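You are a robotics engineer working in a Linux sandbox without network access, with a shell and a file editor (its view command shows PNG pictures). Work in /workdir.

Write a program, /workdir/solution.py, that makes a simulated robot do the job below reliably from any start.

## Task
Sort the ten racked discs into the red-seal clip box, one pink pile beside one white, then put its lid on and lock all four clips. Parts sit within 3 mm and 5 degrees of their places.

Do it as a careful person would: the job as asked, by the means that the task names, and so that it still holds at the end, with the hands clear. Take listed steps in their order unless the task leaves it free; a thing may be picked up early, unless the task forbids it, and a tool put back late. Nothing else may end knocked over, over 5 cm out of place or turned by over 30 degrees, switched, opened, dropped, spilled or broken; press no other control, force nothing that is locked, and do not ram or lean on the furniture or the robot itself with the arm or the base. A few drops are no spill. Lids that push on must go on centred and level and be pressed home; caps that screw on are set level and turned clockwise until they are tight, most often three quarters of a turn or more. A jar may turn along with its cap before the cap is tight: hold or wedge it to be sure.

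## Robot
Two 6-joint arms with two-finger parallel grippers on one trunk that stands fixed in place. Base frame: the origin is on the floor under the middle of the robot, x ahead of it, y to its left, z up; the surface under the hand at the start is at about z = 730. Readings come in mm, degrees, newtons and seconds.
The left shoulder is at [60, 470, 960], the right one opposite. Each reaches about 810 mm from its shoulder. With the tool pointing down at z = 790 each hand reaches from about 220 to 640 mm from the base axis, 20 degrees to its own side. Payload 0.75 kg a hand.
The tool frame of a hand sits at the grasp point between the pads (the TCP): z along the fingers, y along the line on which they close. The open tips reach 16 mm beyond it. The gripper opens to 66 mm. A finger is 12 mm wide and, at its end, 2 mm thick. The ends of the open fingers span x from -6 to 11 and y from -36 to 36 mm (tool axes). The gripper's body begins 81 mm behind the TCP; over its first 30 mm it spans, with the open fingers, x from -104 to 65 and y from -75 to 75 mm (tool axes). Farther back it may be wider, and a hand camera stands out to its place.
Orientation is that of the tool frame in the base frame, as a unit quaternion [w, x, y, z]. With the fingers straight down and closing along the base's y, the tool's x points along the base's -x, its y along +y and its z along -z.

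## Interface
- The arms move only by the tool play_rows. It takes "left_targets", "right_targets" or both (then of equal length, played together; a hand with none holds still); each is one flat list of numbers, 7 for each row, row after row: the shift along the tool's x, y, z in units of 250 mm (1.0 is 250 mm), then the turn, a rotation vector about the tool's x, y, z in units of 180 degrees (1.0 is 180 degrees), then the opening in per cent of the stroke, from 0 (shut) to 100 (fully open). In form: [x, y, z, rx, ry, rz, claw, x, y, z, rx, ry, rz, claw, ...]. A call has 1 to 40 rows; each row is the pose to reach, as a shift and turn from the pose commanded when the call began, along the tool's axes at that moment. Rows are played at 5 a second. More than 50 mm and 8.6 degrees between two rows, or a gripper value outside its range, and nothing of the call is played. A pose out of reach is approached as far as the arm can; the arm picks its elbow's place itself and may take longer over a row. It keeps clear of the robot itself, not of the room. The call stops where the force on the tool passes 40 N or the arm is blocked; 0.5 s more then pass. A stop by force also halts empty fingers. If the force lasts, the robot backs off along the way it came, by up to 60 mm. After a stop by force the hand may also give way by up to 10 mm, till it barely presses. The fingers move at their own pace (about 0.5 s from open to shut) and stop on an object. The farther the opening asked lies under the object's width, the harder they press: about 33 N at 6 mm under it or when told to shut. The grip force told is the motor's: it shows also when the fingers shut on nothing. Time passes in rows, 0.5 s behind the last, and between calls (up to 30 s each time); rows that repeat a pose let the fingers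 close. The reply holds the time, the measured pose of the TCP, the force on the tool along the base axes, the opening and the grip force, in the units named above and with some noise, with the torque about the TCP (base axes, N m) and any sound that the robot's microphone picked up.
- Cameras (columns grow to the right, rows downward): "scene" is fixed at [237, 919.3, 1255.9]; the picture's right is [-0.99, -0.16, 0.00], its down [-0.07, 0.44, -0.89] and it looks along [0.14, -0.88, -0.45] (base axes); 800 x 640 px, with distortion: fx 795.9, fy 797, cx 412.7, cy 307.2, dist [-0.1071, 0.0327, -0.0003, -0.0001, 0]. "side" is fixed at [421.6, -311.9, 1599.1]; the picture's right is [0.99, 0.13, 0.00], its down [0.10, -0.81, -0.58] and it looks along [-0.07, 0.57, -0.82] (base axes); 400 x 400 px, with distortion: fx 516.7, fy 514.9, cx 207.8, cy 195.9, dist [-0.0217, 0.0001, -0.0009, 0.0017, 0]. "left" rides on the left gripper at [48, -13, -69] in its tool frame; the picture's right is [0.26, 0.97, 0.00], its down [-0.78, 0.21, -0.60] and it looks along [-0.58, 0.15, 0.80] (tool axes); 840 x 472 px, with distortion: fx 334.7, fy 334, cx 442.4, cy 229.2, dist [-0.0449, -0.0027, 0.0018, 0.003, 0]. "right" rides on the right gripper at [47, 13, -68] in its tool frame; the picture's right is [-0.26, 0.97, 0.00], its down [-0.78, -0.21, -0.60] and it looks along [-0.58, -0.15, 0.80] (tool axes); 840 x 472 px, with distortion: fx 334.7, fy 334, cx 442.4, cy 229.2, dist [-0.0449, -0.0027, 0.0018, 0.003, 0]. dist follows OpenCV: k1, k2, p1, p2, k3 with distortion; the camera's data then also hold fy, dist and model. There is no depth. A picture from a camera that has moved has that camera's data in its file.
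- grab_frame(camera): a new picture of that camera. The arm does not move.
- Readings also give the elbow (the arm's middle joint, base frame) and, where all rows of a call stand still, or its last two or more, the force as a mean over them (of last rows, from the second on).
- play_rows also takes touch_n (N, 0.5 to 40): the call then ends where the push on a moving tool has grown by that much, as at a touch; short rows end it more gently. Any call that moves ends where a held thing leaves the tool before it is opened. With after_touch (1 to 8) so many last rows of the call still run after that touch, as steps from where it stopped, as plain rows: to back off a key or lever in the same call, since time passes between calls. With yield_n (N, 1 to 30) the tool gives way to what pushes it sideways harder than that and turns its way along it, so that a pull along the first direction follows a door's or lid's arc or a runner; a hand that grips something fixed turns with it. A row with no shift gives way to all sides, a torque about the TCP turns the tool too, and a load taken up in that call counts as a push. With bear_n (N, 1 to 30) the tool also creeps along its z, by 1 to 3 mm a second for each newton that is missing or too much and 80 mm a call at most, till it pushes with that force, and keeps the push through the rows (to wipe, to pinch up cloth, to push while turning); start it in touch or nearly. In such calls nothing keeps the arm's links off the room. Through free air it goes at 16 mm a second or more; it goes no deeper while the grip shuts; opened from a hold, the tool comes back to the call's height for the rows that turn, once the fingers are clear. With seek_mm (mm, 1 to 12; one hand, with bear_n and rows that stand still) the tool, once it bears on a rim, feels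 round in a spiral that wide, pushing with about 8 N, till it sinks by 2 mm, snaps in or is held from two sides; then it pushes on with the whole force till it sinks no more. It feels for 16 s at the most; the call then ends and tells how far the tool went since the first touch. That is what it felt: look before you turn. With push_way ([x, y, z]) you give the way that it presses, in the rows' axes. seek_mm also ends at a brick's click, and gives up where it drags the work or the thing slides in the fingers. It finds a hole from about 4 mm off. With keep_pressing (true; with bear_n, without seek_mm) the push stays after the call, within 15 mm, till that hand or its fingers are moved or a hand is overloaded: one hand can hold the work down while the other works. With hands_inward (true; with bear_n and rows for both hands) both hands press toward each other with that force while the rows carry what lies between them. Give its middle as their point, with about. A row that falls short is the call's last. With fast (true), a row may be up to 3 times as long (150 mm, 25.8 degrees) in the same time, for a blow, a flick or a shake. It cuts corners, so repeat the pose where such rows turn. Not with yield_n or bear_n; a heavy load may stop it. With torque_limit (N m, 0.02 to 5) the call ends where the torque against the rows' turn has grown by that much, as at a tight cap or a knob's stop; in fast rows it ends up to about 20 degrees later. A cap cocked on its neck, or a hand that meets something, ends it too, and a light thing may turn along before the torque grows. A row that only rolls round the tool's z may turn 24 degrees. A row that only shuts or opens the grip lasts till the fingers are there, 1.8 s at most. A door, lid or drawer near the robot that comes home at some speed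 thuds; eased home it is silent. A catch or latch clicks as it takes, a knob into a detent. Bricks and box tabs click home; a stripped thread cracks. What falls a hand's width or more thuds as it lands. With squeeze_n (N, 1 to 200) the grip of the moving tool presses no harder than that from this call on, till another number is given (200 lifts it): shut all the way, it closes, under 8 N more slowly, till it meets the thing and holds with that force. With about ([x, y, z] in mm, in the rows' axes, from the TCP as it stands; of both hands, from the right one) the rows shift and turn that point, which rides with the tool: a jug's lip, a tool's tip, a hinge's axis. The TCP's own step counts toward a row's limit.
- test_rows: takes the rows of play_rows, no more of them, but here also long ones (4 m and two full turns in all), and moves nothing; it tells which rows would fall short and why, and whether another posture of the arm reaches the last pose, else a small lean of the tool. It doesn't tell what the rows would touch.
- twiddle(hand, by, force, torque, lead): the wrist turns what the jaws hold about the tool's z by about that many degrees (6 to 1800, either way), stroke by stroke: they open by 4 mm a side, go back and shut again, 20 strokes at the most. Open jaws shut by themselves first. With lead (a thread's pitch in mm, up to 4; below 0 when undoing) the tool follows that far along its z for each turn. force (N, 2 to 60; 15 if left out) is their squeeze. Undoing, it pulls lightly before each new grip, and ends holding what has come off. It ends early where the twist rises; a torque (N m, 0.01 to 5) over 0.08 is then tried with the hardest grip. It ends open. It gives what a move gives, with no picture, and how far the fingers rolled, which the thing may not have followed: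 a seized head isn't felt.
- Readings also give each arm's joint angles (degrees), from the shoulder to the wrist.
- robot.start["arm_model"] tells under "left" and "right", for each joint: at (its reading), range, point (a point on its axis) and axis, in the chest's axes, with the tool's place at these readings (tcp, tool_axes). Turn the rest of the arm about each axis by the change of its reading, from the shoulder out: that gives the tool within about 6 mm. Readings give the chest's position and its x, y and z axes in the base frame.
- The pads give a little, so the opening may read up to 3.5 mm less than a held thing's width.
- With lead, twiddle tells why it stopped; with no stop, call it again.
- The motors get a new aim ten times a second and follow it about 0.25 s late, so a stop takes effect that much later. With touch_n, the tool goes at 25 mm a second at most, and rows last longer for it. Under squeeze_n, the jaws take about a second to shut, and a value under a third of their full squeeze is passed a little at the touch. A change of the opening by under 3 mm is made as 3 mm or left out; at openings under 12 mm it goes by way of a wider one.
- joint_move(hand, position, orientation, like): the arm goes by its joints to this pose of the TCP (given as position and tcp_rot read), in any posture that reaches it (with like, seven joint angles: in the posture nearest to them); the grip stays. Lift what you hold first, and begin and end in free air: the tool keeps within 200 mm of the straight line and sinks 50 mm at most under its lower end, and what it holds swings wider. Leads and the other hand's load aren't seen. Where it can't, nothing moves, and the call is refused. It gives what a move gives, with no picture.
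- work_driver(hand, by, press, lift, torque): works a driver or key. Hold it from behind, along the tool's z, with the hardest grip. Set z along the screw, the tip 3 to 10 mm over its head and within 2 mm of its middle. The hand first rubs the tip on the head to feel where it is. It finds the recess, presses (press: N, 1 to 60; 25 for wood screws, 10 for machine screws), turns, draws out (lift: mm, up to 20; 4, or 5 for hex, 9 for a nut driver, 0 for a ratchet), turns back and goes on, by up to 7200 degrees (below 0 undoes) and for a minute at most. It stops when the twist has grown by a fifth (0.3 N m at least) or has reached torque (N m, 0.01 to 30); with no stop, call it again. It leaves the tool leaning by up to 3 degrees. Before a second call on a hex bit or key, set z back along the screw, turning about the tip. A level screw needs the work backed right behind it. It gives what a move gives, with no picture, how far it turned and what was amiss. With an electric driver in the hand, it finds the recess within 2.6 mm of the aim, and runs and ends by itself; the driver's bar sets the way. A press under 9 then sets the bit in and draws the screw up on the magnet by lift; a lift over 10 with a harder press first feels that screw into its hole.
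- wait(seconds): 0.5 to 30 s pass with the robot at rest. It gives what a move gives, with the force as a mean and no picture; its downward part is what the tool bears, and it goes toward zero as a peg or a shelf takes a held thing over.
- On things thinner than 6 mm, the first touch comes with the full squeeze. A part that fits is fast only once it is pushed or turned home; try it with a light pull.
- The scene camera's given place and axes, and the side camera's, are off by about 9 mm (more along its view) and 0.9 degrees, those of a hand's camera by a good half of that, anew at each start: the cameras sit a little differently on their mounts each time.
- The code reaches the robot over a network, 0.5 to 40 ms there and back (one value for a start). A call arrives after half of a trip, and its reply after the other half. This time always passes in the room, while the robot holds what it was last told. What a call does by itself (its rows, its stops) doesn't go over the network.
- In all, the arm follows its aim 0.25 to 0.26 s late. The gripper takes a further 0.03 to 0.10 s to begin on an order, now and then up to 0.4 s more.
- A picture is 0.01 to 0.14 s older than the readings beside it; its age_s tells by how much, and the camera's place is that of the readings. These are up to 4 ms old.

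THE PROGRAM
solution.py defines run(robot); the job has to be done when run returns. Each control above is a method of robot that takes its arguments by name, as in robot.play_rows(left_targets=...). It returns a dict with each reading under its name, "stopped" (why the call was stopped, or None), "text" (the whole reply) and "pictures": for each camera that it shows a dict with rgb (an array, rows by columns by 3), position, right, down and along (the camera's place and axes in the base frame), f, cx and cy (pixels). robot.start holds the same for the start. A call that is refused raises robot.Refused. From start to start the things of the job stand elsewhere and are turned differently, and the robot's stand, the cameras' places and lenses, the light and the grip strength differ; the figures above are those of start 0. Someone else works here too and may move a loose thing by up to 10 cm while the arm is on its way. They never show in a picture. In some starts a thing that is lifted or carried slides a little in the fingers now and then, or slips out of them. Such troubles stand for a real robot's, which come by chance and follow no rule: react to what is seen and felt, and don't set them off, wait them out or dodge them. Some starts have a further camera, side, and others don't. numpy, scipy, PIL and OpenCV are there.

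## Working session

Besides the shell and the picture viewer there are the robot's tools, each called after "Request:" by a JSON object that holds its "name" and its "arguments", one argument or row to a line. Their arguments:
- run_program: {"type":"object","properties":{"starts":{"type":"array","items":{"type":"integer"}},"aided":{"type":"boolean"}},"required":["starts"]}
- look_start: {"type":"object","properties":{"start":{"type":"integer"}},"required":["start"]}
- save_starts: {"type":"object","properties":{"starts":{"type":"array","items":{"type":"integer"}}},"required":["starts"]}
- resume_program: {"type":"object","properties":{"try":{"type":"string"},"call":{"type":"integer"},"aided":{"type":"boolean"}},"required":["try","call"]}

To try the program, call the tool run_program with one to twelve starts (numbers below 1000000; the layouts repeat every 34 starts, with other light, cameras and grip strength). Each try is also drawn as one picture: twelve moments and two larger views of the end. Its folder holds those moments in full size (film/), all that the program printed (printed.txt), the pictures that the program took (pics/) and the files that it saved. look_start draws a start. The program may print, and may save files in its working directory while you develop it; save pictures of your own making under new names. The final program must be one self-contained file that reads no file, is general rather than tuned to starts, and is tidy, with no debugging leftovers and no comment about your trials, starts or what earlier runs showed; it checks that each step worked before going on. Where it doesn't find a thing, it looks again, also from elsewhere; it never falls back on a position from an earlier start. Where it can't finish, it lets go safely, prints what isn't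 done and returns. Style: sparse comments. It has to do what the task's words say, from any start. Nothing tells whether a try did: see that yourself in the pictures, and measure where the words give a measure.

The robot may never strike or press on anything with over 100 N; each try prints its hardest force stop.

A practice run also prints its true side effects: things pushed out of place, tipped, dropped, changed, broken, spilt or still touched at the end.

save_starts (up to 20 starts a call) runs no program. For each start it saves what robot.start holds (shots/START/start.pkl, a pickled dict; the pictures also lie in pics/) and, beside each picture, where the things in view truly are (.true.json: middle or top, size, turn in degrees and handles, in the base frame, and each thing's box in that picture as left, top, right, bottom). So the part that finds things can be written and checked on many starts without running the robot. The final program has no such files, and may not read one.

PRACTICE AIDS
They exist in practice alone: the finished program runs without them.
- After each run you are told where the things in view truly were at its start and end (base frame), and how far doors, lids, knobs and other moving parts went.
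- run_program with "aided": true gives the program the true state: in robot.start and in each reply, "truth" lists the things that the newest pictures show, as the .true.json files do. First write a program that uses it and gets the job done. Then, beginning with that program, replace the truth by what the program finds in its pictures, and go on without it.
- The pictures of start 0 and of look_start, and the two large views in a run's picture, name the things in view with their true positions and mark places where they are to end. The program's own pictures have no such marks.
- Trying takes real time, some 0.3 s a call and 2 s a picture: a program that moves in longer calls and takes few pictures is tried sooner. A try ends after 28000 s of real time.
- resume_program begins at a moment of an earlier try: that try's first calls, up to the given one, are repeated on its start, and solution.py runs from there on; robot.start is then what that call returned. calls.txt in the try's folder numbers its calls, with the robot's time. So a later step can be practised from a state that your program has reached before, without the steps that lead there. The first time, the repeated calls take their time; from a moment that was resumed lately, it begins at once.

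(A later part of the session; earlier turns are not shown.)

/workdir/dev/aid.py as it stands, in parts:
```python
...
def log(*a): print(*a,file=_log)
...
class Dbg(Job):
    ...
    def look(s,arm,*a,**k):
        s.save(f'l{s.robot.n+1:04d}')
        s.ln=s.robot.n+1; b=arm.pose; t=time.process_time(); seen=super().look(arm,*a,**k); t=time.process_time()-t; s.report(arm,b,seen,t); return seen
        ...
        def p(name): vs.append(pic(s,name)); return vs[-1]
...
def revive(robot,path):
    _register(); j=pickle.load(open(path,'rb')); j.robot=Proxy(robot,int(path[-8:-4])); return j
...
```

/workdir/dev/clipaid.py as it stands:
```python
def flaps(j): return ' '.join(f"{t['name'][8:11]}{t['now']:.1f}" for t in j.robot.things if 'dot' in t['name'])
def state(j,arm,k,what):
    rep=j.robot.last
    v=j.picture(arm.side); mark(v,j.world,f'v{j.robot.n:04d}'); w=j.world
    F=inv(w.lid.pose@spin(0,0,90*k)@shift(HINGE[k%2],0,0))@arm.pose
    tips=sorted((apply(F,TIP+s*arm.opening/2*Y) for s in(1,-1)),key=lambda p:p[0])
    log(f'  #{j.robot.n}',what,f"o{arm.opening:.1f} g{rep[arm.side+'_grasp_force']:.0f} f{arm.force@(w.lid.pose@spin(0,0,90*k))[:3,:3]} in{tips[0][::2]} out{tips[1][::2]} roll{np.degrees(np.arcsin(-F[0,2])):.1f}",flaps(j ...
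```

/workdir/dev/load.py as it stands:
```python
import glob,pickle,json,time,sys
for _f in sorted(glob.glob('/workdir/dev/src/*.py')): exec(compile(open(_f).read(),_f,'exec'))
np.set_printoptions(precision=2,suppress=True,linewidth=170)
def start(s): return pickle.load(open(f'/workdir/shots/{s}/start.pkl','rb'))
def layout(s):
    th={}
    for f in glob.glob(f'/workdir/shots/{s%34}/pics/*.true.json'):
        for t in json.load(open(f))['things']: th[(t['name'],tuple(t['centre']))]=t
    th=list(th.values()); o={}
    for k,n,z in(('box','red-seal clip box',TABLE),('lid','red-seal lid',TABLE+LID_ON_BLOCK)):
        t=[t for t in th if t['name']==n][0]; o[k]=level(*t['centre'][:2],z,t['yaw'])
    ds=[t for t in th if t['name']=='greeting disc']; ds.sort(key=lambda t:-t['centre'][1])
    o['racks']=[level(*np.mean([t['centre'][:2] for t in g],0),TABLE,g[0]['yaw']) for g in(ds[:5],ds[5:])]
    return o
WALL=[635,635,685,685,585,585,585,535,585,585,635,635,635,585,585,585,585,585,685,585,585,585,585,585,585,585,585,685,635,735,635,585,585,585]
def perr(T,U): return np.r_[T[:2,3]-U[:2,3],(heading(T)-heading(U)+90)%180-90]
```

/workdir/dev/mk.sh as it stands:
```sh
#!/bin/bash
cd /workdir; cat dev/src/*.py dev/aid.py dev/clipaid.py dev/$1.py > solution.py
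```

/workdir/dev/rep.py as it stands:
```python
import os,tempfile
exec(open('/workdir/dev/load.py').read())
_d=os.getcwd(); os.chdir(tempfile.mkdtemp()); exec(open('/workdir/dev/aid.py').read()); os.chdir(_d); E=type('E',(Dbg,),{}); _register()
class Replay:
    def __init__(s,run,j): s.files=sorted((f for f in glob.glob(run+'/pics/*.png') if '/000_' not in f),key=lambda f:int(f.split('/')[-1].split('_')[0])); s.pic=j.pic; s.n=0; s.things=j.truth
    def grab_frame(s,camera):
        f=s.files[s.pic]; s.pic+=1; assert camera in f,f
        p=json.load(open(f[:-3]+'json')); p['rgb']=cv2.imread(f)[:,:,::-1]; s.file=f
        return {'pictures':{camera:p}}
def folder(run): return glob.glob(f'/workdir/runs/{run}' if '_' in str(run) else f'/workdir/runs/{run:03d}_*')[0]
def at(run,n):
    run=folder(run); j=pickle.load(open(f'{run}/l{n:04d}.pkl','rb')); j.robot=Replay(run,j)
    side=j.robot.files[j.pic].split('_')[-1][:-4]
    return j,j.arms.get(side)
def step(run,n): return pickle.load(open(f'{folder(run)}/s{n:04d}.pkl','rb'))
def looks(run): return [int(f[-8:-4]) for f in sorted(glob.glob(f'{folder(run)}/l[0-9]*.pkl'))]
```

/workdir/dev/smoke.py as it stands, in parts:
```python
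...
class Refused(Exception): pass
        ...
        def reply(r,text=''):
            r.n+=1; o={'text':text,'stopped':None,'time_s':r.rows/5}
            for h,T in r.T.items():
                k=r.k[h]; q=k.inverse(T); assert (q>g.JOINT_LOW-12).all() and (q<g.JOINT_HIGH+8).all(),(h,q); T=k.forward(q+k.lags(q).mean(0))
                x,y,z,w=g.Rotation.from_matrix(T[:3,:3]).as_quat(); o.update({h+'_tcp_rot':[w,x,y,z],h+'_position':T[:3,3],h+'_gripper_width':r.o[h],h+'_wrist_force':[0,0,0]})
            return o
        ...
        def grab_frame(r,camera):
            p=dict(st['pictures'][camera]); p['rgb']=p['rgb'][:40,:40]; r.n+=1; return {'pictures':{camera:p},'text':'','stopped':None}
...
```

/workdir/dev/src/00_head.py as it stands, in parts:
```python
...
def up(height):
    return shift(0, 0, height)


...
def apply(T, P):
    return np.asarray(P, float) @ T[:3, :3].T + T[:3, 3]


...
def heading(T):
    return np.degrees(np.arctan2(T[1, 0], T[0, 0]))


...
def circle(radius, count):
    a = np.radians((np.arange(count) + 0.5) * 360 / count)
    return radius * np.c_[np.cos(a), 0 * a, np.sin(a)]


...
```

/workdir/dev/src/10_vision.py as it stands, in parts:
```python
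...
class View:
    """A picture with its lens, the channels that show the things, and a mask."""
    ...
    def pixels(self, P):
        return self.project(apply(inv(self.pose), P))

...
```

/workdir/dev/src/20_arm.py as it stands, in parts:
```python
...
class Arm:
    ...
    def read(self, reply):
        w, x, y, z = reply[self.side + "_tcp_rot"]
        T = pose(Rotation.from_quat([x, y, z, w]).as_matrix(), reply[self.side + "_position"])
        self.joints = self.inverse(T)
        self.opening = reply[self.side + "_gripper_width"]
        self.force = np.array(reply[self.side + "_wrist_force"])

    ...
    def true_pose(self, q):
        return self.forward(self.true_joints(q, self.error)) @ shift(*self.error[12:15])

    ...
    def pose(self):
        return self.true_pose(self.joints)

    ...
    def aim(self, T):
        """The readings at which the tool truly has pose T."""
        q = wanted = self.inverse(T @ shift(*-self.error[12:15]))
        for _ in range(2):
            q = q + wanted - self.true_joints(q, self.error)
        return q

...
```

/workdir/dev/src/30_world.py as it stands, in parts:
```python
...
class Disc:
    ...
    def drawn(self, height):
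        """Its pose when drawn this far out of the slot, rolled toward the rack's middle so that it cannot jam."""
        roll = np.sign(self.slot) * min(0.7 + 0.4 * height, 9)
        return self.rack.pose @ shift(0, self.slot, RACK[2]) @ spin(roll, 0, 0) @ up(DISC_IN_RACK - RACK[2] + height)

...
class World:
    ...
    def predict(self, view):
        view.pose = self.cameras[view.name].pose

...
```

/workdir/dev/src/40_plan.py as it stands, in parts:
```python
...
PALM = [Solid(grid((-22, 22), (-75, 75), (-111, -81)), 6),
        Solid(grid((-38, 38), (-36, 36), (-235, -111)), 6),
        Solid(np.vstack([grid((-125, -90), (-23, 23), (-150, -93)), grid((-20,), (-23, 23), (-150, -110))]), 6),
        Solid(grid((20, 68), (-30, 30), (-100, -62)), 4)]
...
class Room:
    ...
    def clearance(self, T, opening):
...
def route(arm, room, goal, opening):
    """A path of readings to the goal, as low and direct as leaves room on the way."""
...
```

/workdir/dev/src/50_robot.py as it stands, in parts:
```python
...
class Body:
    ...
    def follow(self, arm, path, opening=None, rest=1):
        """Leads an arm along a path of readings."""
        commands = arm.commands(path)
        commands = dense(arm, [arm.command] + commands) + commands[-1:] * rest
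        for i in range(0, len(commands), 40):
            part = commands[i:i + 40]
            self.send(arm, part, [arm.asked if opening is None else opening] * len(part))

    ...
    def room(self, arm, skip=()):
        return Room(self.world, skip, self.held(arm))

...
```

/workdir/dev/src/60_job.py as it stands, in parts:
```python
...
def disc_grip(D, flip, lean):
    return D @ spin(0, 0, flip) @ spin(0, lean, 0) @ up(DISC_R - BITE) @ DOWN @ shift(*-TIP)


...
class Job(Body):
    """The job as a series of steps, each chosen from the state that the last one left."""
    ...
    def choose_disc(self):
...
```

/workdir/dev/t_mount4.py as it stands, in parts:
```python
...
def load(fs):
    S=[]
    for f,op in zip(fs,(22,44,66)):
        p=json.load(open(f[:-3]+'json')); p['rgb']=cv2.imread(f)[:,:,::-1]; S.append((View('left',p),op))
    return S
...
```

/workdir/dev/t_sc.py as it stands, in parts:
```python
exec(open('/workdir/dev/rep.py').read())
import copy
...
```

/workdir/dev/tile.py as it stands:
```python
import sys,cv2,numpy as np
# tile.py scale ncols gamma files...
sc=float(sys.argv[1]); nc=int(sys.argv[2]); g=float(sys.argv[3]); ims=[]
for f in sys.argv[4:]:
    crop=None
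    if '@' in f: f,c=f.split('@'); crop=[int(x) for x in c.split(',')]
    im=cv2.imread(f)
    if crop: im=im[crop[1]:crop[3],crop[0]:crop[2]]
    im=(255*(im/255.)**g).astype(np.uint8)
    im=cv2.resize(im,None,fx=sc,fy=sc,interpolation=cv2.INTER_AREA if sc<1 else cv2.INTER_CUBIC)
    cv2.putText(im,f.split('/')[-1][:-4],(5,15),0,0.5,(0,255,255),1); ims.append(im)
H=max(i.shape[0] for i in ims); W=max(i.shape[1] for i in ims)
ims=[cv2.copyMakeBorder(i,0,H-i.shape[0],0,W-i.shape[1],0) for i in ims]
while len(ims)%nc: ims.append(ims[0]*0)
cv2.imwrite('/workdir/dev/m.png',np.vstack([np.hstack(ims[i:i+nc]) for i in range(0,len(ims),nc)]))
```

```bash
cd /workdir; R=runs/060_start113; sed -n 1,40p $R/log.txt | cut -c1-250; ls $R/v00[4-6]*
```

```text
== #0 calibrate t=0 wall=530,0,0.0,s0 0.00 0.00 0.00 0.00 0.00 0.00 0.00 0.00 0.00 0.00
   #2 play_rows None ['left_mean force: [6.72, -6.92, 3.49]', 'right_mean force: [-0.04, 0.13, -0.29]', "left joints allow a turn about the tool's z of: [220.0, -120.0]"]
   #4 grab_frame None ['taken']
== #8 calibrate t=9 wall=530,0,0.0,s0 0.00 0.00 0.00 0.00 0.00 0.00 0.00 0.00 0.00 0.00
   #10 play_rows None ["right joints allow a turn about the tool's z of: [120.0, -220.0]"]
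== #16 survey t=18 wall=530,0,0.0,s0 0.00 0.00 0.00 0.00 0.00 0.00 0.00 0.00 0.00 0.00
  #19 l t0.4 o66.0 corr[0. 0. 0.] 
  #21 l t2.0 o66.0 corr[ 2.9 -2.6 -0.9] r0:91/91 box:113/113 lid:160/160 Ebox[7.  3.3 5.7] Elid[ 7.5 20.1  5.9]
  #23 l t0.6 o66.0 corr[-6.7 -2.5  0.2] r0:56/60 box:160/160 lid:148/160 Ebox[-1.7 -3.3 -0.3] Elid[-0.8 -5.  -0.1]
  #25 l t0.7 o66.0 corr[2.4 1.5 0.1] r0:77/79 box:82/83 lid:58/63 Ebox[ 2.2 -1.6 -0.2] Elid[ 3.  -3.1  0. ]
  #28 r t0.7 o65.6 corr[ -0.3 -15.8   1.9] r0:47/47 r1:68/69 box:100/101 lid:81/83 Ebox[-0.9 -2.5 -0.5] Elid[-0.5 -4.9 -0.3]
  #30 r t0.1 o65.6 corr[-3.6 -0.4  0.8] r0:63/64 r1:41/41 box:160/160 lid:159/160 Ebox[-4.2 -3.2 -0.8] Elid[-4.  -6.7 -0.6]
== #30 pick_disc t=43 wall=630,11,-0.7,s12 0.04 0.24 0.22 0.06 0.21 0.21 0.20 0.02 0.21 -0.01
  #33 l t0.1 o20.0 corr[ 1.9  0.7 -0.1] r0:19/19 box:48/78 disc:31/31 Ebox[-3.7 -4.3 -0.8]
  #35 l t0.1 o20.0 corr[-0.3  0.3  0.4] r0:17/18 box:44/74 disc:34/34 Ebox[-4.  -4.2 -0.8]
  #38 l t0.1 o20.0 corr[-0.4  0.4  0.5] r0:17/18 !box:14/32 disc:38/38
  #45 l t0.1 o0.2 corr[-0.5  0.1 -0.2] !r0:14/14 disc:20/27 held[ 3.4 -0.1 34.6  0.2]
== #45 lay_disc t=65 wall=630,11,-0.6,s12 0.04 0.23 0.01 0.20 0.21 0.20 0.02 0.21 -0.01 0.19
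  plan pink (np.float64(2.937260139621693), (0, 24, 0))
  #47 l t0.1 o0.2 corr[-0.3 -0.4 -0.4] !box:13/13 lid:52/52 disc:26/27 Elid[-5.  -6.9 -0.5] held[ 3.3 -0.1 34.6  0.2] inbox[ 42.2  -1.2 111.2] err[-0.7 -1.  -0.8]
  scene#50 r0:55/90 r1:47/47 box:91/123 lid:0/0 disc:42/44 slide [-0. -0.  0.]
  #49 l t0.8 o0.2 corr[ 0.6  0.8 -0.1] !r0:55/90 !r1:47/47 box:91/123 lid:0/0 disc:42/44 Ebox[-4.4 -3.2 -0.7] Elid[-4.3 -6.  -0.4] held[ 3.4 -0.  34.6  0.1] inbox[-20.9  27.8 167.4] err[-0.  -0.7 -0.6]
  #52 l t0.1 o0.2 corr[-0.1 -0.1 -0.1] !box:11/13 lid:48/48 disc:27/27 Elid[-4.4 -5.9 -0.4] held[ 3.3 -0.  34.6  0.1] inbox[ 45.2   3.2 109.3] err[ 0.1 -1.2 -0.7]
  scene#56 r0:40/54 r1:51/51 box:99/132 lid:0/0 disc:37/40 slide [-0. -0. -0.]
  #55 l t0.5 o0.2 corr[ 0.8  0.7 -0.1] !r0:40/54 !r1:51/51 box:99/132 lid:0/0 disc:37/40 Ebox[-3.9 -2.6 -0.6] Elid[-3.7 -4.8 -0.3] held[ 3.4 -0.  34.6  0.1] inbox[52.5  0.3 54.9] err[ 0.2 -0.7 -1.1]
  #60 l t0.1 o0.2 corr[ 0.1  0.  -0.2] !box:14/14 lid:21/21 disc:26/26 Elid[-3.9 -4.7 -0.3] held[ 3.5  0.  34.7  0.1] inbox[55.5 -0.4 35.7] err[ 0.1 -1.  -1.3]
TROUBLE the box was lost from sight
== #61 lay_disc t=83 wall=630,14,-0.3,s12 0.04 0.23 0.01 0.20 0.21 0.20 0.02 0.21 -0.01 0.18
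  plan pink (np.float64(2.1379230001731817), (0, 24, 0))
  scene#64 r0:58/72 r1:53/53 box:124/155 lid:0/0 disc:40/41 slide [-0. -0.  0.]
  #63 l t0.4 o0.2 corr[ 0.  -0.1  0.1] !r0:58/72 !r1:53/53 box:124/155 lid:0/0 disc:40/41 Ebox[-3.8 -2.4 -0.4] Elid[-3.6 -4.6 -0.3] held[ 3.4  0.  34.6  0.1] inbox[ 41.5   0.  108.2] err[ 0.4 -0.6 -0.8]
  scene#69 r0:40/54 r1:54/54 box:97/135 lid:0/0 disc:38/40 slide [-0. -0.  0.]
  #68 l t0.4 o0.2 corr[ 0.2  0.1 -0.1] !r0:40/54 !r1:54/54 box:97/135 lid:0/0 disc:38/40 Ebox[-3.8 -2.4 -0.4] Elid[-3.6 -4.4 -0.3] held[ 3.5  0.  34.6  0.1] inbox[52.5 -0.7 55.8] err[ 0.6 -0.8 -1.2]
  #73 l t0.1 o0.2 corr[ 0.   0.2 -0.1] !box:15/15 lid:21/21 disc:27/27 Elid[-3.8 -4.2 -0.3] held[ 3.5  0.  34.6  0.1] inbox[53.4  0.2 35.4] err[ 0.2 -0.4 -1.6]
TROUBLE the box was lost from sight
== #74 lay_disc t=95 wall=630,14,-0.3,s12 0.04 0.23 0.01 0.20 0.21 0.20 0.02 0.21 -0.01 0.18
  plan pink (np.float64(3.2557612411035173), (0, 16, 0))
  scene#77 r0:86/100 r1:54/54 box:122/160 lid:0/0 disc:33/35 slide [-0. -0.  0.]
  #76 l t0.5 o0.2 corr[-0.1  0.   0.1] !r0:86/100 !r1:54/54 box:122/160 lid:0/0 disc:33/35 Ebox[-3.8 -2.4 -0.4] Elid[-3.8 -4.1 -0.2] held[ 3.5  0.  34.7  0.1] inbox[ 48.6   0.4 113. ] err[ 0.7 -0.4 -1. ]
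  scene#82 r0:53/67 r1:54/54 box:98/134 lid:0/0 disc:44/44 slide [-0. -0. -0.]
runs/060_start113/v0045.jpg
runs/060_start113/v0047.jpg
runs/060_start113/v0049.jpg
runs/060_start113/v0052.jpg
runs/060_start113/v0055.jpg
runs/060_start113/v0060.jpg
runs/060_start113/v0063.jpg
runs/060_start113/v0068.jpg
```

```bash
cd /workdir; R=runs/060_start113; python3 dev/tile.py 0.7 2 1 $R/v0047.jpg $R/v0060.jpg; grep -h "#[0-9]* [lr] " $R/log.txt | sed -n 20,50p | grep -o -E "#[0-9]+|!?box:[0-9/]+" | tr '\n' ' '
```

```text
#81 box:98/134 #86 !box:13/13 #89 box:126/160 #93 box:102/136 #98 !box:14/14 #101 !box:13/14 #103 box:127/160 #106 !box:11/12 #109 box:100/136 #114 !box:14/14 #117 !box:13/13 #119 box:127/160 #122 !box:13/13 #125 box:81/112 #130 !box:15/15 #133 box:120/160 #137 box:103/136 #141 !box:14/14 
```

View /workdir/dev/m.png

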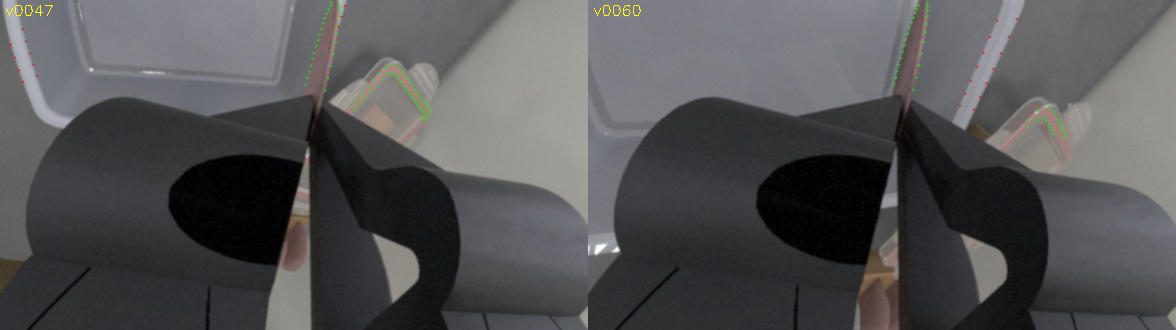

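```bash
cd /workdir; R=runs/060_start108; awk '/== #315 /,/== #3[4-9][0-9] lay/' $R/log.txt | cut -c1-230 | head -24; R=runs/060_start111; awk '/== #231 /,/== #2[89][0-9] lay/' $R/log.txt | cut -c1-200 | head -34; ls runs/060_start108/v03[12]*
```

```text
== #315 pick_disc t=358 wall=576,120,-0.8,s11 -0.00 0.20
  #317 l t0.4 o19.6 corr[-0.1  0.8 -1. ] !r1:36/76 box:24/27 lid:101/153 Ebox[-4.6  2.5  0.4] Elid[-5.2  1.9 -0. ]
  #319 l t0.3 o19.6 corr[-0.4  0.3 -0.6] r0:57/57 !lid:21/92 P:16/16
   #320 play_rows stopped in row 7 (left hand): the force on the tool passed its limit at 48 N (the readings are from after the stop); the commanded pose is now the measured one ['stops so far: 1, the hardest at 48 N', 'stopped in
TROUBLE the left arm did not get there (stopped in row 7 (left hand): the force on the tool passed its limit at 48 N (the readings are from after the stop); the commanded pose is now the measured one)
== #321 pick_disc t=369 wall=576,120,-0.8,s11 -0.00 0.20
   #323 play_rows stopped in row 3 (left hand): the force on the tool passed its limit at 48 N (the readings are from after the stop); the commanded pose is now the measured one []
TROUBLE the left arm did not get there (stopped in row 3 (left hand): the force on the tool passed its limit at 48 N (the readings are from after the stop); the commanded pose is now the measured one)
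== #324 pick_disc t=372 wall=576,120,-0.8,s11 -0.00 0.20
  #328 l t0.1 o19.6 corr[ 1.2  0.5 -0.5] r0:38/38 box:80/145 lid:25/25 disc:36/38 P:52/60 W:55/60 Ebox[-4.7  2.7  0.4] Elid[-5.3  2.  -0. ]
  #331 l t0.1 o19.6 corr[ 0.2  0.2 -0.1] r0:50/50 box:27/33 disc:31/38 P:51/60 W:60/60 Ebox[-4.8  2.6  0.4]
  #333 l t0.1 o19.6 corr[ 0.2  0.3 -0.3] r0:55/56 disc:33/38 P:36/43 W:44/44
  #339 l t0.1 o0.4 corr[ 0.1  0.2 -0.1] r0:29/29 box:39/65 !lid:11/11 disc:30/30 P:53/60 W:59/60 Ebox[-5.   2.6  0.5] held[ 3.8 -0.1 33.7  0.2]
== #339 lay_disc t=394 wall=576,120,-0.8,s11 0.20 -0.00
  plan white (np.float64(11.012808617001244), (0, 8, 0))
  scene#343 r0:104/104 r1:55/77 box:157/160 lid:136/160 disc:39/42 slide [-0. -0.  0.]
  #342 l t0.5 o0.4 corr[-0.6  0.1  0.1] !r0:104/104 !r1:55/77 box:157/160 lid:136/160 disc:39/42 P:36/36 W:40/45 Ebox[-4.7  2.5  0.4] Elid[-5.5  1.9 -0. ] held[ 3.7 -0.  33.7  0.1] inbox[-52.4   1.3 117.5] err[0.4 1.8 0.5]
  scene#346 r0:104/104 r1:53/60 box:133/138 lid:138/160 disc:22/40 slide [-0. -0.  0.]
  #345 l t0.6 o0.4 corr[ 0.1 -0.   0.2] !r0:104/104 !r1:53/60 box:133/138 lid:138/160 disc:22/40 P:25/25 W:26/36 Ebox[-4.6  2.4  0.4] Elid[-5.4  1.9 -0. ] held[ 3.7 -0.  33.7  0.1] inbox[-60.9   0.1  62.1] err[0.9 1.1 1.1]
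  scene#350 r0:104/104 r1:38/45 box:134/137 lid:144/160 disc:15/44 slide [-0. -0.  0.]
  #349 l t0.4 o0.4 corr[-0.1  0.1 -0. ] !r0:104/104 !r1:38/45 box:134/137 lid:144/160 disc:15/44 P:24/24 W:21/28 Ebox[-4.4  2.3  0.3] Elid[-5.3  1.8  0. ] held[ 3.7 -0.  33.7  0.1] inbox[-64.3  -1.   42.3] err[0.6 0.7 1.3]
  #357 l t0.1 o28.5 corr[-0.3  0.2  0. ] r1:22/22 box:26/30 disc:43/43 P:15/15 W:22/22 Ebox[-5.2  2.3  0.3] LEAN[-36.3   2.8  13. ] slope12 finger1.3 true[-36.8   1.8  14. ]T12
  #359 l t0.1 o28.5 corr[-0.3  0.2 -0.1] r1:22/22 box:35/39 disc:42/42 P:16/17 W:21/22 Ebox[-6.   3.1  0.5] LEAN[-36.6  -0.4  12.7] slope12 finger-4.6 true[-36.2  -1.3  14. ]T12
  #363 l t0.1 o65.9 corr[0.  0.8 0.2] r1:54/54 box:131/134 lid:92/92 P:53/60 W:49/60 Ebox[-5.7  3.   0.4] Elid[-5.3  1.9 -0. ]
== #231 pick_disc t=268 wall=582,12,0.7,s14 0.01 0.01 0.01 0.01 0.01
  #233 l t0.1 o19.8 corr[-1.1 -0.1 -0. ] r1:24/34 !disc:0/28
  #236 l t0.2 o19.8 corr[-0.3 -0.   0.1] r1:38/45 !disc:6/38
  #240 l t0.2 o19.6 corr[-0.4  0.1 -0.1] r1:39/40 !disc:7/38
  #247 l t0.2 o0.0 corr[-0.4  0.3 -0.2] r1:33/43 !disc:4/31 held[ 1.4  0.  32.8  0. ]
TROUBLE the fingers came up empty
== #248 pick_disc t=288 wall=582,12,0.7,s14 0.06 0.15 0.04 0.00 0.01
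  #250 l t0.1 o20.0 corr[-0.1  0.1 -0.1] r1:25/35 !disc:0/29
  #254 l t0.1 o20.0 corr[-0.2  0.   0. ] r1:37/45 !disc:2/38
  #256 l t0.2 o19.8 corr[-0.1 -0.   0.2] r1:38/41 !disc:4/38
  #263 l t0.1 o0.0 corr[-0.6  0.8 -0.6] r1:29/42 !disc:3/33 held[ 5.2  0.  32.6  0. ]
TROUBLE the fingers came up empty
== #264 pick_disc t=305 wall=582,12,0.7,s14 0.06 0.17 0.04 0.00 0.01
  #266 l t0.1 o20.0 corr[ 0.   0.3 -0.4] !r1:14/25 !disc:3/28
  #268 l t0.4 o20.0 corr[ 0.3 -0.1  0.6] r1:56/56 lid:51/51 !disc:1/23 Elid[-0.9  1.   0.4]
TROUBLE the rack has moved
== #269 pick_disc t=312 wall=582,12,0.7,s14 0.06 0.17 0.04 0.02 0.02
  #271 l t0.1 o20.0 corr[-0.2 -0.3  0.3] r1:20/22 disc:17/27
  #275 l t0.1 o20.0 corr[-0.1 -0.   0. ] r1:21/21 disc:31/37
  #277 l t0.1 o20.0 corr[-0.1 -0.1  0.2] r1:20/21 disc:33/38
  #284 l t0.1 o0.2 corr[ 0.1 -0.   0. ] r1:19/19 disc:28/31 held[ 1.8 -0.  33.9  0.3]
== #284 lay_disc t=327 wall=582,12,0.7,s14 0.12 0.17 0.05 0.02 0.03
runs/060_start108/v0311.jpg
runs/060_start108/v0315.jpg
runs/060_start108/v0317.jpg
runs/060_start108/v0319.jpg
runs/060_start108/v0328.jpg
```

```bash
cd /workdir; R=runs/060_start108; Q=runs/060_start111; grep -E "^  #(2[0-9]|3[0-9]) " $Q/log.txt | cut -c1-150 | head -8;  grep -E "^  #(2[0-9]|3[0-9]) " $R/log.txt | cut -c1-150 | head -8; python3 dev/tile.py 0.62 3 0.9 $R/v0315.jpg $R/v0317.jpg $R/v0319.jpg $Q/v0233.jpg $Q/v0240.jpg $Q/v0268.jpg
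```

```text
  #21 l t0.7 o65.9 corr[-4.4 -2.4  2.6] r0:56/59 box:109/109 lid:138/138 Ebox[-12.4 -13.5  -1.3] Elid[-14.1 -17.2  -1.3]
  #23 l t0.7 o65.9 corr[-0.3  2.7  1.4] r0:40/40 box:160/160 lid:119/119 Ebox[-14.2 -11.   -1.2] Elid[-15.8 -14.6  -1.3]
  #25 l t0.6 o65.9 corr[ 0.5 -0.3  0.8] r0:32/33 box:71/71 lid:42/42 Ebox[-13.8 -10.9  -1.2] Elid[-15.4 -14.5  -1.3]
  #28 r t0.8 o66.1 corr[0.3 7.4 1.2] r0:29/29 box:78/78 lid:109/109 Ebox[-0.5 -1.2  1. ] Elid[1.4 1.2 0.9]
  #30 r t0.7 o66.1 corr[-0.1  0.  -0.7] r0:45/45 r1:73/85 box:121/121 lid:160/160 Ebox[ 0.3 -0.1  1.1] Elid[2.2 2.5 1. ]
  #33 l t0.1 o20.7 corr[-0.5  0.2 -0.4] r0:46/47 !box:15/15 lid:31/32 disc:36/38 Elid[2.2 2.5 1. ]
  #37 l t0.1 o20.7 corr[-0.2 -0.  -0. ] r0:30/31 !box:9/17 lid:32/32 disc:32/38 Elid[2.2 2.7 0.9]
  #21 l t0.7 o65.5 corr[1.7 3.1 1.7] r0:55/55 box:104/105 lid:138/138 Ebox[-1.6  4.8  1. ] Elid[-0.4  8.3  1.4]
  #23 l t0.7 o65.5 corr[-1.8 -2.6 -1.1] r0:29/29 r1:68/71 box:112/123 lid:131/131 Ebox[-0.4  3.2  0.2] Elid[-0.3  4.5  0.7]
  #25 l t0.1 o65.5 corr[ 0.1 -0.4 -0.1] r0:57/57 r1:30/30 box:151/151 lid:116/116 Ebox[-0.3  3.2  0.1] Elid[-0.3  4.2  0.6]
  #28 r t0.4 o65.9 corr[ 7.1 -2.2 -8.1] r1:48/48 !box:12/12 lid:67/67 Elid[-2.6  1.6  0.3]
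  #30 r t0.1 o65.9 corr[-4.6  2.5 -0.9] r0:35/35 r1:74/75 box:68/72 lid:124/124 Ebox[-1.3  2.2 -0.1] Elid[-1.8  2.7  0.3]
  #33 l t0.1 o20.0 corr[ 1.2 -1.  -0.4] r0:29/29 lid:96/96 disc:32/35 Elid[-2.1  2.5  0.2]
  #35 l t0.1 o20.0 corr[-0.   0.3  0.7] r0:19/19 !r1:10/15 lid:98/98 disc:34/38 Elid[-2.2  2.9  0.2]
  #37 l t0.1 o20.0 corr[-0.1  0.3  0.7] r0:20/20 lid:59/59 disc:38/38 Elid[-2.6  3.3  0.2]
```

View /workdir/dev/m.png

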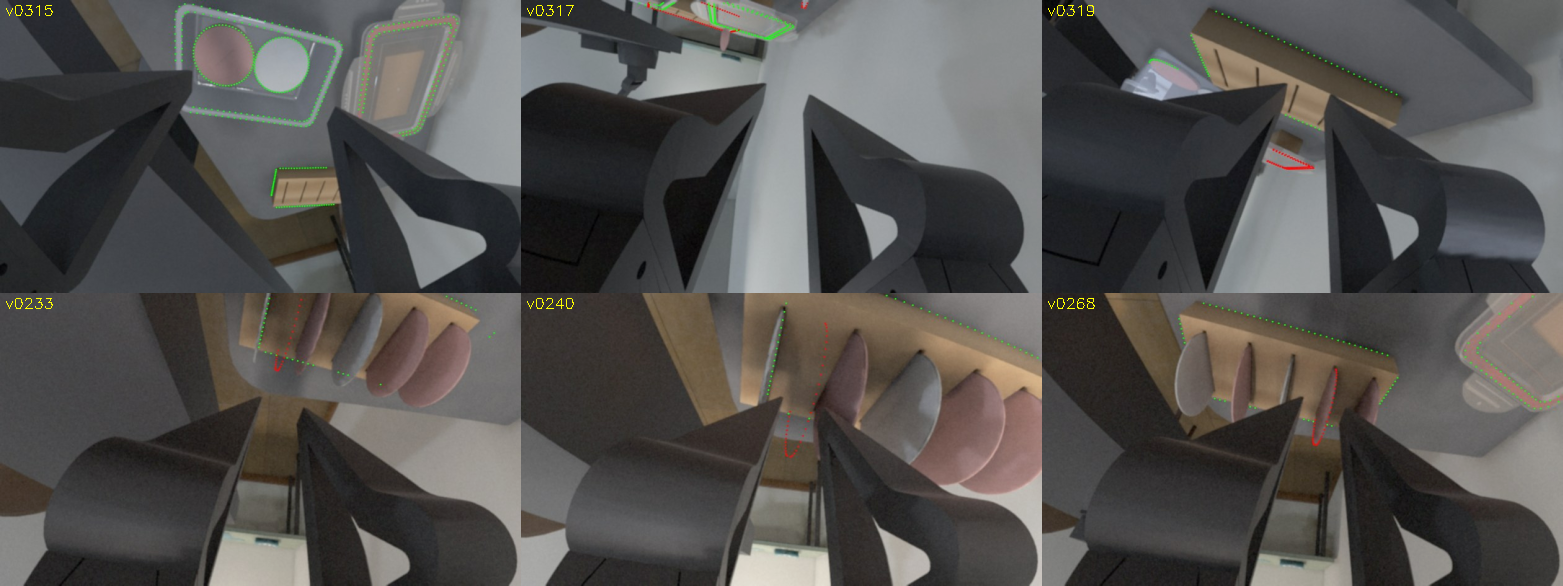

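```bash
cd /workdir; cat dev/src/20_arm.py; python3 - <<'E'
exec(open('/workdir/dev/rep.py').read())
r='060_start108'
j=step(r,315); w=j.world; a=j.arms['left']; print('q',a.joints,'racks',[(x.pose[:2,3],heading(x.pose)) for x in w.racks],[(w.racks.index(d.rack),d.slot) for d in w.racked])
c=j.choose_disc(); print(c[0].side,w.racks.index(c[1].rack),c[1].slot,c[2])
G=up(75)@disc_grip(c[1].drawn(0),*c[2]); print('goal',G[:3,3],G[:3,2],a.aim(G))
for n in (317,319):
    k,a=at(r,n); print(n,a.joints,a.command,a.pose[:3,3],a.pose[:3,2])
for n in (321,324):
    a=step(r,n).arms['left']; print(n,a.joints,a.command,a.pose[:3,3],a.pose[:3,2])
E
```

```text
# -------------------------------------------------------------------- arms

UPPER, FORE, HAND, KINK = np.hypot(300, 60), 300.0, 200.0, np.degrees(np.arctan2(60, 300))
STROKE = 66.0
JOINT_LOW = np.array([-170, -95, 22, -165, 14, -166])
JOINT_HIGH = np.array([170, 72 + KINK, 160, 165, 118, 166])
JOINT_MIDDLE = np.array([0, 30, 90, 0, 60, 0])
STIFFNESS = np.array([67, 250, 230, 30, 50, 8.0])
# Errors of the readings: joint offsets, joint gains, a shift of the tool, and a rest that varies with posture.
REST_DOUBT = np.array([0.07, 0.06, 0.07, 0.14, 0.14, 0.14])
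ARM_DOUBT = np.r_[1.8, 1.2, 1.5, 3.5, 4.0, 3.0, [0.7] * 6, 0.7, 0.7, 3.0, REST_DOUBT]


def about(axis, angle):
    c, s = np.cos(np.radians(angle)), np.sin(np.radians(angle))
    return np.array([[c, 0, s], [0, 1, 0], [-s, 0, c]] if axis == "y" else [[c, -s, 0], [s, c, 0], [0, 0, 1]])


class Arm:
    """Kinematics of one arm, and what is known of how it differs from its readings."""

    def __init__(self, side, start):
        self.side = side
        self.shoulder = np.add(start["chest position"], start["arm_model"][side]["point"][1])
        self.read(start)
        self.command = self.joints.copy()
        self.asked = self.opening
        self.given_mount = inv(self.forward(self.joints)) @ View(side, start["pictures"][side]).given
        self.error = np.zeros(len(ARM_DOUBT))
        self.trim = np.zeros((2, 6))
        self.in_step = False
        self.whim = 0.0

    def read(self, reply):
        w, x, y, z = reply[self.side + "_tcp_rot"]
        T = pose(Rotation.from_quat([x, y, z, w]).as_matrix(), reply[self.side + "_position"])
        self.joints = self.inverse(T)
        self.opening = reply[self.side + "_gripper_width"]
        self.force = np.array(reply[self.side + "_wrist_force"])

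    def elbow(self, q):
        return self.shoulder + about("z", q[0]) @ about("y", q[1])[:, 2] * UPPER

    def forward(self, q):
        R = about("z", q[0]) @ about("y", q[1] + q[2])
        wrist = self.elbow(q) + R[:, 2] * FORE
        R = R @ about("z", q[3]) @ about("y", q[4]) @ about("z", q[5])
        return pose(R, wrist + R[:, 2] * HAND)

    def inverse(self, T):
        """Joint angles with the elbow up; out of reach, those of the stretched arm."""
        w = T[:3, 3] - T[:3, 2] * HAND - self.shoulder
        waist, out = np.degrees(np.arctan2(w[1], w[0])), np.hypot(w[0], w[1])
        bend = np.arccos(np.clip((w @ w - UPPER ** 2 - FORE ** 2) / (2 * UPPER * FORE), -1, 1))
        lean = np.arctan2(out, w[2]) - np.arctan2(FORE * np.sin(bend), UPPER + FORE * np.cos(bend))
        M = (about("z", waist) @ about("y", np.degrees(lean + bend))).T @ T[:3, :3]
        return np.r_[waist, np.degrees([lean, bend, np.arctan2(M[1, 2], M[0, 2]),
                                        np.arccos(np.clip(M[2, 2], -1, 1)), np.arctan2(M[2, 1], -M[2, 0])])]

    def true_joints(self, q, error):
        return q + error[:6] + error[6:12] * np.radians(q - JOINT_MIDDLE) + error[15:]

    def true_pose(self, q):
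        return self.forward(self.true_joints(q, self.error)) @ shift(*self.error[12:15])

    @property
    def pose(self):
        return self.true_pose(self.joints)

    def locate(self, change):
        """The tool's true pose with a change to the errors, and how it varies with them."""
        error = self.error + change
        q, end = self.true_joints(self.joints, error), shift(*error[12:15])
        T = self.forward(q) @ end
        J = np.array([untwist(inv(T) @ self.forward(q + 0.01 * e) @ end) / 0.01 for e in np.eye(6)]).T
        return T, np.c_[J, J * np.radians(self.joints - JOINT_MIDDLE), np.eye(6, 3), J]

    def aim(self, T):
        """The readings at which the tool truly has pose T."""
        q = wanted = self.inverse(T @ shift(*-self.error[12:15]))
        for _ in range(2):
            q = q + wanted - self.true_joints(q, self.error)
        return q

    def reaches(self, q):
        return bool((q > JOINT_LOW).all() and (q < JOINT_HIGH).all())

    def bearing(self, T, force):
        """The command at which the fingertips, held up at pose T, press with this force."""
        q = self.aim(T)
        at = apply(self.forward(q), TIP)
        J = np.array([apply(self.forward(q + 0.01 * e), TIP) - at for e in np.eye(6)]) / np.radians(10)
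        return q - self.lags(q).mean(0) + np.degrees(J @ force / STIFFNESS)

    def lags(self, q):
        """How far each joint rests from its command after turning forward, and after turning back."""
        def energy(q):
            T = self.forward(q)
            return 1.2 * self.elbow(q)[2] + 0.5 * apply(T, (0, 0, -HAND))[2] + 0.9 * apply(T, (-8, 0, -110))[2]

        rest = energy(q)
        load = np.array([rest - energy(q + 0.01 * e) for e in np.eye(6)]) / np.radians(0.01) / 300
        middle = np.array([0, 0.22, 0.16, 0, -0.05, 0]) + load * (0, 0.31, 0.21, 2.6, 1.5, 0)
        play = np.array([0.17, 0.4, 0.5, 0.25, 0.27, 0.2]) + load * (0, 0.13, 0, 0, 0, 0)
        return np.array([middle - play, middle + play]) + self.trim

    def commands(self, path):
        """Commands that lead the sticky joints along a path of readings."""
        q, command, out = self.joints.copy(), self.command.copy(), []
        for i, goal in enumerate(path):
            if i % 4 == 0 or i == len(path) - 1:
                lags = self.lags(goal)
            moves = abs(goal - q) > 0.03
            command = np.where(moves, goal - np.where(goal > q, lags[0], lags[1]), command)
            q = np.where(moves, goal, q)
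            out.append(command)
        return out

    def rows(self, commands, openings):
        home = inv(self.forward(self.command))
        rows = []
        for q, opening in zip(commands, openings):
            step = untwist(home @ self.forward(q))
            rows += [*step[:3] / 250, *step[3:] / 180, np.clip(100 * opening / STROKE, 0, 100)]
        return [float(v) for v in rows]
q [-44.6   8.3 109.4   0.3  52.1  70.5] racks [(array([433.4, 354.7]), np.float64(96.8694664211795)), (array([345.4, -72.4]), np.float64(66.7791485752025))] [(0, -72.0), (1, -72.0)]
left 0 -72.0 (180, -70)
goal [500.8 393.7 864.2] [ 0.1 -0.9 -0.3] [ 15.6  49.6  89.6 -74.   77.8 135.9]
317 [ 15.6  49.5  89.3 -74.   78.  135.8] [ 15.8  49.3  88.9 -74.4  78.2 135.9] [501.7 394.  865.5] [ 0.1 -0.9 -0.3]
319 [ 18.6  39.7  98.8 -44.2  62.6 117.5] [ 18.6  38.   98.6 -44.1  62.7 117. ] [432.2 465.  816.7] [-0.  -0.6 -0.8]
321 [ 17.3  41.6  92.2 -65.4  79.9 126.2] [ 17.8  39.9  91.6 -66.2  80.3 130.6] [473.5 409.9 895. ] [ 0.  -0.9 -0.4]
324 [ 17.6  36.9  91.2 -66.3  83.5 126.2] [ 18.   35.5  90.4 -66.9  84.5 129.4] [474.8 409.8 938.9] [ 0.1 -0.9 -0.4]
```

```bash
cd /workdir; grep -E "^   #32[03]" runs/060_start108/log.txt | cut -c200-900; python3 - <<'E'
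exec(open('/workdir/dev/rep.py').read())
r='060_start108'
for n in (321,324):
    a=step(r,n).arms['left']; print(n,a.force)
k,a=at(r,319); k.robot=Replay(folder(r),k); Job.look(k,a); w=k.world
d=w.current; G=up(75)@disc_grip(d.drawn(0),180,-70); room=k.room(a)
P=route(a,room,a.aim(G),20)
for q in P:
    T=a.true_pose(q); pts=np.vstack([apply(T,s.points) for s in PALM]); print(q,T[:3,3],round(room.clearance(T,20),1),'max x',pts[:,0].max().round(),'min z',pts[:,2].min().round())
print(w.wall.pose[:2,3],heading(w.wall.pose))
E
cat dev/e8.py | head -20; grep -E " (319|320|321|322|323) " <(sed 's/^/ /' runs/060_start108/calls.txt)
```

```text
e hardest at 48 N', 'stopped in row 7 (left hand): the force on the tool passed its limit at 48 N (the readings are from after the stop); the commanded pose is now the measured one']

321 [ -3.4  -0.9 -15. ]
324 [ -1.5   0.8 -12.5]
[ 18.1  41.3  97.2 -49.2  65.2 120.5] [442.5 450.6 821.9] 53.9 max x 522.0 min z 815.0
[ 17.6  43.   95.6 -54.2  67.8 123.6] [453.7 436.9 828.6] 45.1 max x 531.0 min z 814.0
[ 17.1  44.6  94.  -59.2  70.4 126.6] [465.3 424.2 836.4] 35.7 max x 540.0 min z 814.0
[ 16.6  46.3  92.5 -64.3  73.  129.7] [477.2 412.7 845. ] 26.3 max x 549.0 min z 815.0
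[ 16.1  47.9  90.9 -69.3  75.6 132.7] [489.2 402.7 854.3] 17.3 max x 558.0 min z 818.0
[ 15.6  49.6  89.3 -74.3  78.2 135.7] [501.2 394.  864.2] 8.6 max x 567.0 min z 821.0
[575.8 120.1] -0.8333786643897797
def lidtruth(j): return [(t['centre'],t['yaw'],t['tilt']) for t in j.robot.things if t['name']=='red-seal lid']
class E(Dbg):
    skip=1
    def take(s,reply): s.robot.last=reply; super().take(reply)
    def push(s,arm,c,o):
        super().push(arm,c,o); r=s.robot.last; log(f'   #{s.robot.n} push o{arm.opening:.1f}/{o[-1]:.1f}',r.get(arm.side+'_grasp_force'),arm.force)
    def squeeze_flap(s,arm,k,plan):
        log('   clip',arm.side,k,plan); return super().squeeze_flap(arm,k,plan)
    def after(s,name):
        if name=='lock_clip': log('   flaps',flaps(s),lidtruth(s))
    def next_step(s):
        r=s.world.racked; s.world.racked=[]
        try: return super().next_step()
        finally: s.world.racked=r
def run(robot):
    j=E(Proxy(robot)); j.stop_at=None; j.most=5; guarded(j.work)
 319 365.0 s grab_frame
 320 367.1 s play_rows
 321 368.9 s play_rows
 322 369.8 s joint_move
 323 370.7 s play_rows
```

```bash
cd /workdir; cat > dev/p1.py <<'E'
class E(Dbg):
    def take(s,reply): super().take(reply); a=s.arms['left']; log(reply['text'][:900] if reply['stopped'] else '',a.joints,a.command,a.force,a.pose[:3,3])
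def run(robot):
    j=revive(robot,'/workdir/runs/060_start108/l0319.pkl'); j.__class__=E; j.robot.n=318; a=j.arms['left']; j.look(a)
    d=j.world.current; G=up(75)@disc_grip(d.drawn(0),180,-70)
    P=route(a,j.room(a),a.aim(G),20)
    for i,q in enumerate(P):
        try: j.follow(a,[q],rest=2)
        except Trouble as e: log('T',e); break
        finally:
            if i>=2: robot.grab_frame(camera='scene')
E
dev/mk.sh p1
```

```text
(no output)
```

Request:
{"name": "resume_program", "arguments": {
  "try": "060_start108",
  "call": 318,
  "aided": true
}}

```text
start 108: the program ran to its end; ended at 372 s after 11 calls; force stops 1, the hardest at 45 N; side effects: none; picture: runs/061_start108/film.png
truly, at the start (base frame, mm): red-seal clip box middle [309.0, 195.0, 760.0], turned 151.0 degrees; greeting disc middle [365.0, 343.0, 775.0], turned -83.0 degrees; greeting disc middle [401.0, 347.0, 775.0], turned -83.0 degrees; greeting disc middle [437.0, 351.0, 775.0], turned -83.0 degrees; greeting disc middle [473.0, 356.0, 775.0], turned -83.0 degrees; greeting disc middle [508.0, 360.0, 775.0], turned -83.0 degrees; greeting disc middle [287.0, -50.0, 775.0], turned -112.0 degrees; greeting disc middle [320.0, -63.0, 775.0], turned -112.0 degrees; greeting disc middle [354.0, -77.0, 775.0], turned -112.0 degrees; greeting disc middle [387.0, -90.0, 775.0], turned -112.0 degrees; greeting disc middle [420.0, -104.0, 775.0], turned -112.0 degrees; red-seal lid middle [473.0, 120.0, 776.0], turned -98.0 degrees; red lid one-dot clip middle [460.0, 28.0, 780.0], turned to 0.0 degrees (shut 90.0, open 0.0); red lid four-dot clip middle [408.0, 129.0, 780.0], turned to 0.0 degrees (shut 90.0, open 0.0); disc rack middle [354.0, -77.0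, 744.0], turned -112.0 degrees; lid block middle [473.0, 120.0, 752.0], turned -98.0 degrees
truly, at the end (base frame, mm): red-seal clip box middle [308.0, 196.0, 760.0], turned 150.0 degrees; greeting disc middle [278.0, 212.0, 736.0], turned -112.0 degrees; greeting disc middle [340.0, 178.0, 733.0], turned -128.0 degrees; greeting disc middle [277.0, 213.0, 733.0], turned -112.0 degrees; greeting disc middle [277.0, 214.0, 735.0], turned -112.0 degrees; greeting disc middle [510.0, 361.0, 775.0], turned -83.0 degrees; greeting disc middle [340.0, 179.0, 735.0], turned -109.0 degrees; greeting disc middle [277.0, 214.0, 737.0], turned -142.0 degrees; greeting disc middle [340.0, 179.0, 736.0], turned -112.0 degrees; greeting disc middle [276.0, 213.0, 739.0], turned -157.0 degrees; greeting disc middle [417.0, -102.0, 775.0], turned -113.0 degrees; red-seal lid middle [473.0, 120.0, 776.0], turned -98.0 degrees; disc rack middle [438.0, 352.0, 744.0], turned -83.0 degrees; red lid three-dot clip middle [485.0, 211.0, 780.0], turned to 0.0 degrees (shut 90.0, open 0.0); red lid four-dot clip middle [408.0, 129.0, 780.0], turned to 0.0 degrees (shut 90.0, open 0.0); lid block middle [473.0, 120.0, 752.0], turned -98.0 degrees
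truly, parts that move: red lid one-dot clip turns from 90 (shut) to 0 (open) degrees: 0 at the start, 0 to 0 on the way, 0 at the end; red lid four-dot clip turns from 90 (shut) to 0 (open) degrees: 0 at the start, 0 to 0 on the way, 0 at the end; red lid three-dot clip turns from 90 (shut) to 0 (open) degrees: 0 at the start, 0 to 0 on the way, 0 at the end; red lid two-dot clip turns from 90 (shut) to 0 (open) degrees: 0 at the start, 0 to 0 on the way, 0 at the end
```

```bash
cd /workdir; cat runs/061_start108/log.txt | cut -c1-260 | head -50; ls runs/061_start108/pics | grep png | tail -5
```

```text
   #319 grab_frame None ['taken']
  #319 l t0.3 o19.6 corr[-0.4  0.3 -0.5] r0:57/57 !lid:36/92 P:16/16
 [ 18.1  41.5  97.2 -49.1  65.2 120.9] [ 18.6  38.   98.6 -44.1  62.7 117. ] [-8.1 -2.1  3.4] [442.  450.4 820.9]
 [ 17.9  43.   95.9 -54.4  67.9 123.8] [ 17.9  41.1  96.5 -49.4  65.6 120.6] [-8.6 -2.7  3.5] [452.7 438.  828.6]
 [ 17.3  44.7  94.1 -58.9  70.6 126.7] [ 17.4  42.7  94.9 -54.5  68.2 123.6] [-8.6 -3.   3.2] [464.  425.1 836.1]
 [ 17.2  46.3  92.8 -63.6  73.3 130. ] [ 16.9  44.4  93.3 -59.5  70.8 126.6] [-14.5  -0.6   3.6] [473.3 416.3 843.5]
 [ 17.7  48.   92.5 -67.2  76.5 134.1] [ 16.4  46.   91.8 -64.5  73.4 129.7] [-38.4  -1.2   7.1] [475.  411.8 848.2]
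   #325 play_rows stopped in row 2 (left hand): the force on the tool passed its limit at 45 N (the readings are from after the stop); the commanded pose is now the measured one ['stops so far: 1, the hardest at 45 N', 'stopped in row 2 (left hand): the force 
time_s: 371.7
left_position: [485.4, 418.5, 847.7]
left_tcp_rot: [0.399, 0.527, 0.654, -0.367]
left_wrist_force: [6.2, 2.9, -5.1]
left_torque: [-0.13, -0.3, 0.16]
left_gripper_width: 19.6
left_grasp_force: 0.0
left_joint angles: [-17.9, 37.3, 0.0, 103.6, 67.3, 77.0, -136.5]
left_elbow: [277.8, 540.1, 1162.8]
right_position: [243.3, -462.3, 1085.9]
right_tcp_rot: [0.005, -0.013, 0.999, 0.03]
right_wrist_force: [-0.5, 0.4, -0.6]
right_torque: [-0.01, 0.02, 0.01]
right_gripper_width: 65.9
right_grasp_force: 0.1
right_joint angles: [-1.3, -33.4, 0.0, 115.4, 3.5, 97.7, -2.4]
right_elbow: [-56.1, -467.1, 1242.8]
left joints allow a turn about the tool's z of: [40.0, -310.0]
chest position: [-0.1, -0.1, 960.0]
chest axes: [[1.0, -0.0002, 0.0002], [0.0002, 1.0, 0.0001], [-0.0002, -0.0001, 1.0]]
stops so far: 1, the hardest at 45 N
stopped in row 2 (left hand): the force on the tool passed its li [ 17.9  48.5  92.3 -67.4  77.  136.5] [ 15.9  47.6  90.2 -69.6  76.  132.7] [ 6.2  2.9 -5.1] [474.8 413.  846.3]
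T the left arm did not get there (stopped in row 2 (left hand): the force on the tool passed its limit at 45 N (the readings are from after the stop); the commanded pose is now the measured one)
359_left.png
363_scene.png
365_scene.png
367_scene.png
369_scene.png
```

```bash
cd /workdir; R=runs/061_start108; python3 - <<'E'
exec(open('/workdir/dev/rep.py').read())
k,a=at('060_start108',319); w=k.world
f='/workdir/runs/061_start108/pics/367_scene.png'; p=json.load(open(f[:-3]+'json')); p['rgb']=cv2.imread(f)[:,:,::-1]; v=View('scene',p); w.predict(v)
a.joints=np.array([17.7,48.,92.5,-67.2,76.5,134.1]); im=(255*(cv2.imread(f)/255.)**.6).astype(np.uint8)
for s in PALM:
    P=apply(a.pose,s.points); uv=v.pixels(P); cv2.polylines(im,[cv2.convexHull(uv.astype(np.int32))],True,(0,255,0),1); print(P[:,0].max())
uv=v.pixels(apply(w.wall.pose,np.array([[0,y,0] for y in range(-400,500,20)],float)))
for q in uv: cv2.circle(im,tuple(int(x) for x in q),2,(0,0,255),-1)
cv2.imwrite('/workdir/dev/m.png',im); print(v.pose[:3,3])
E
```

```text
546.6973388163758
507.29235081010006
502.70484077046126
499.7089149417823
[ 345.9 1204.9 1303.1]
```

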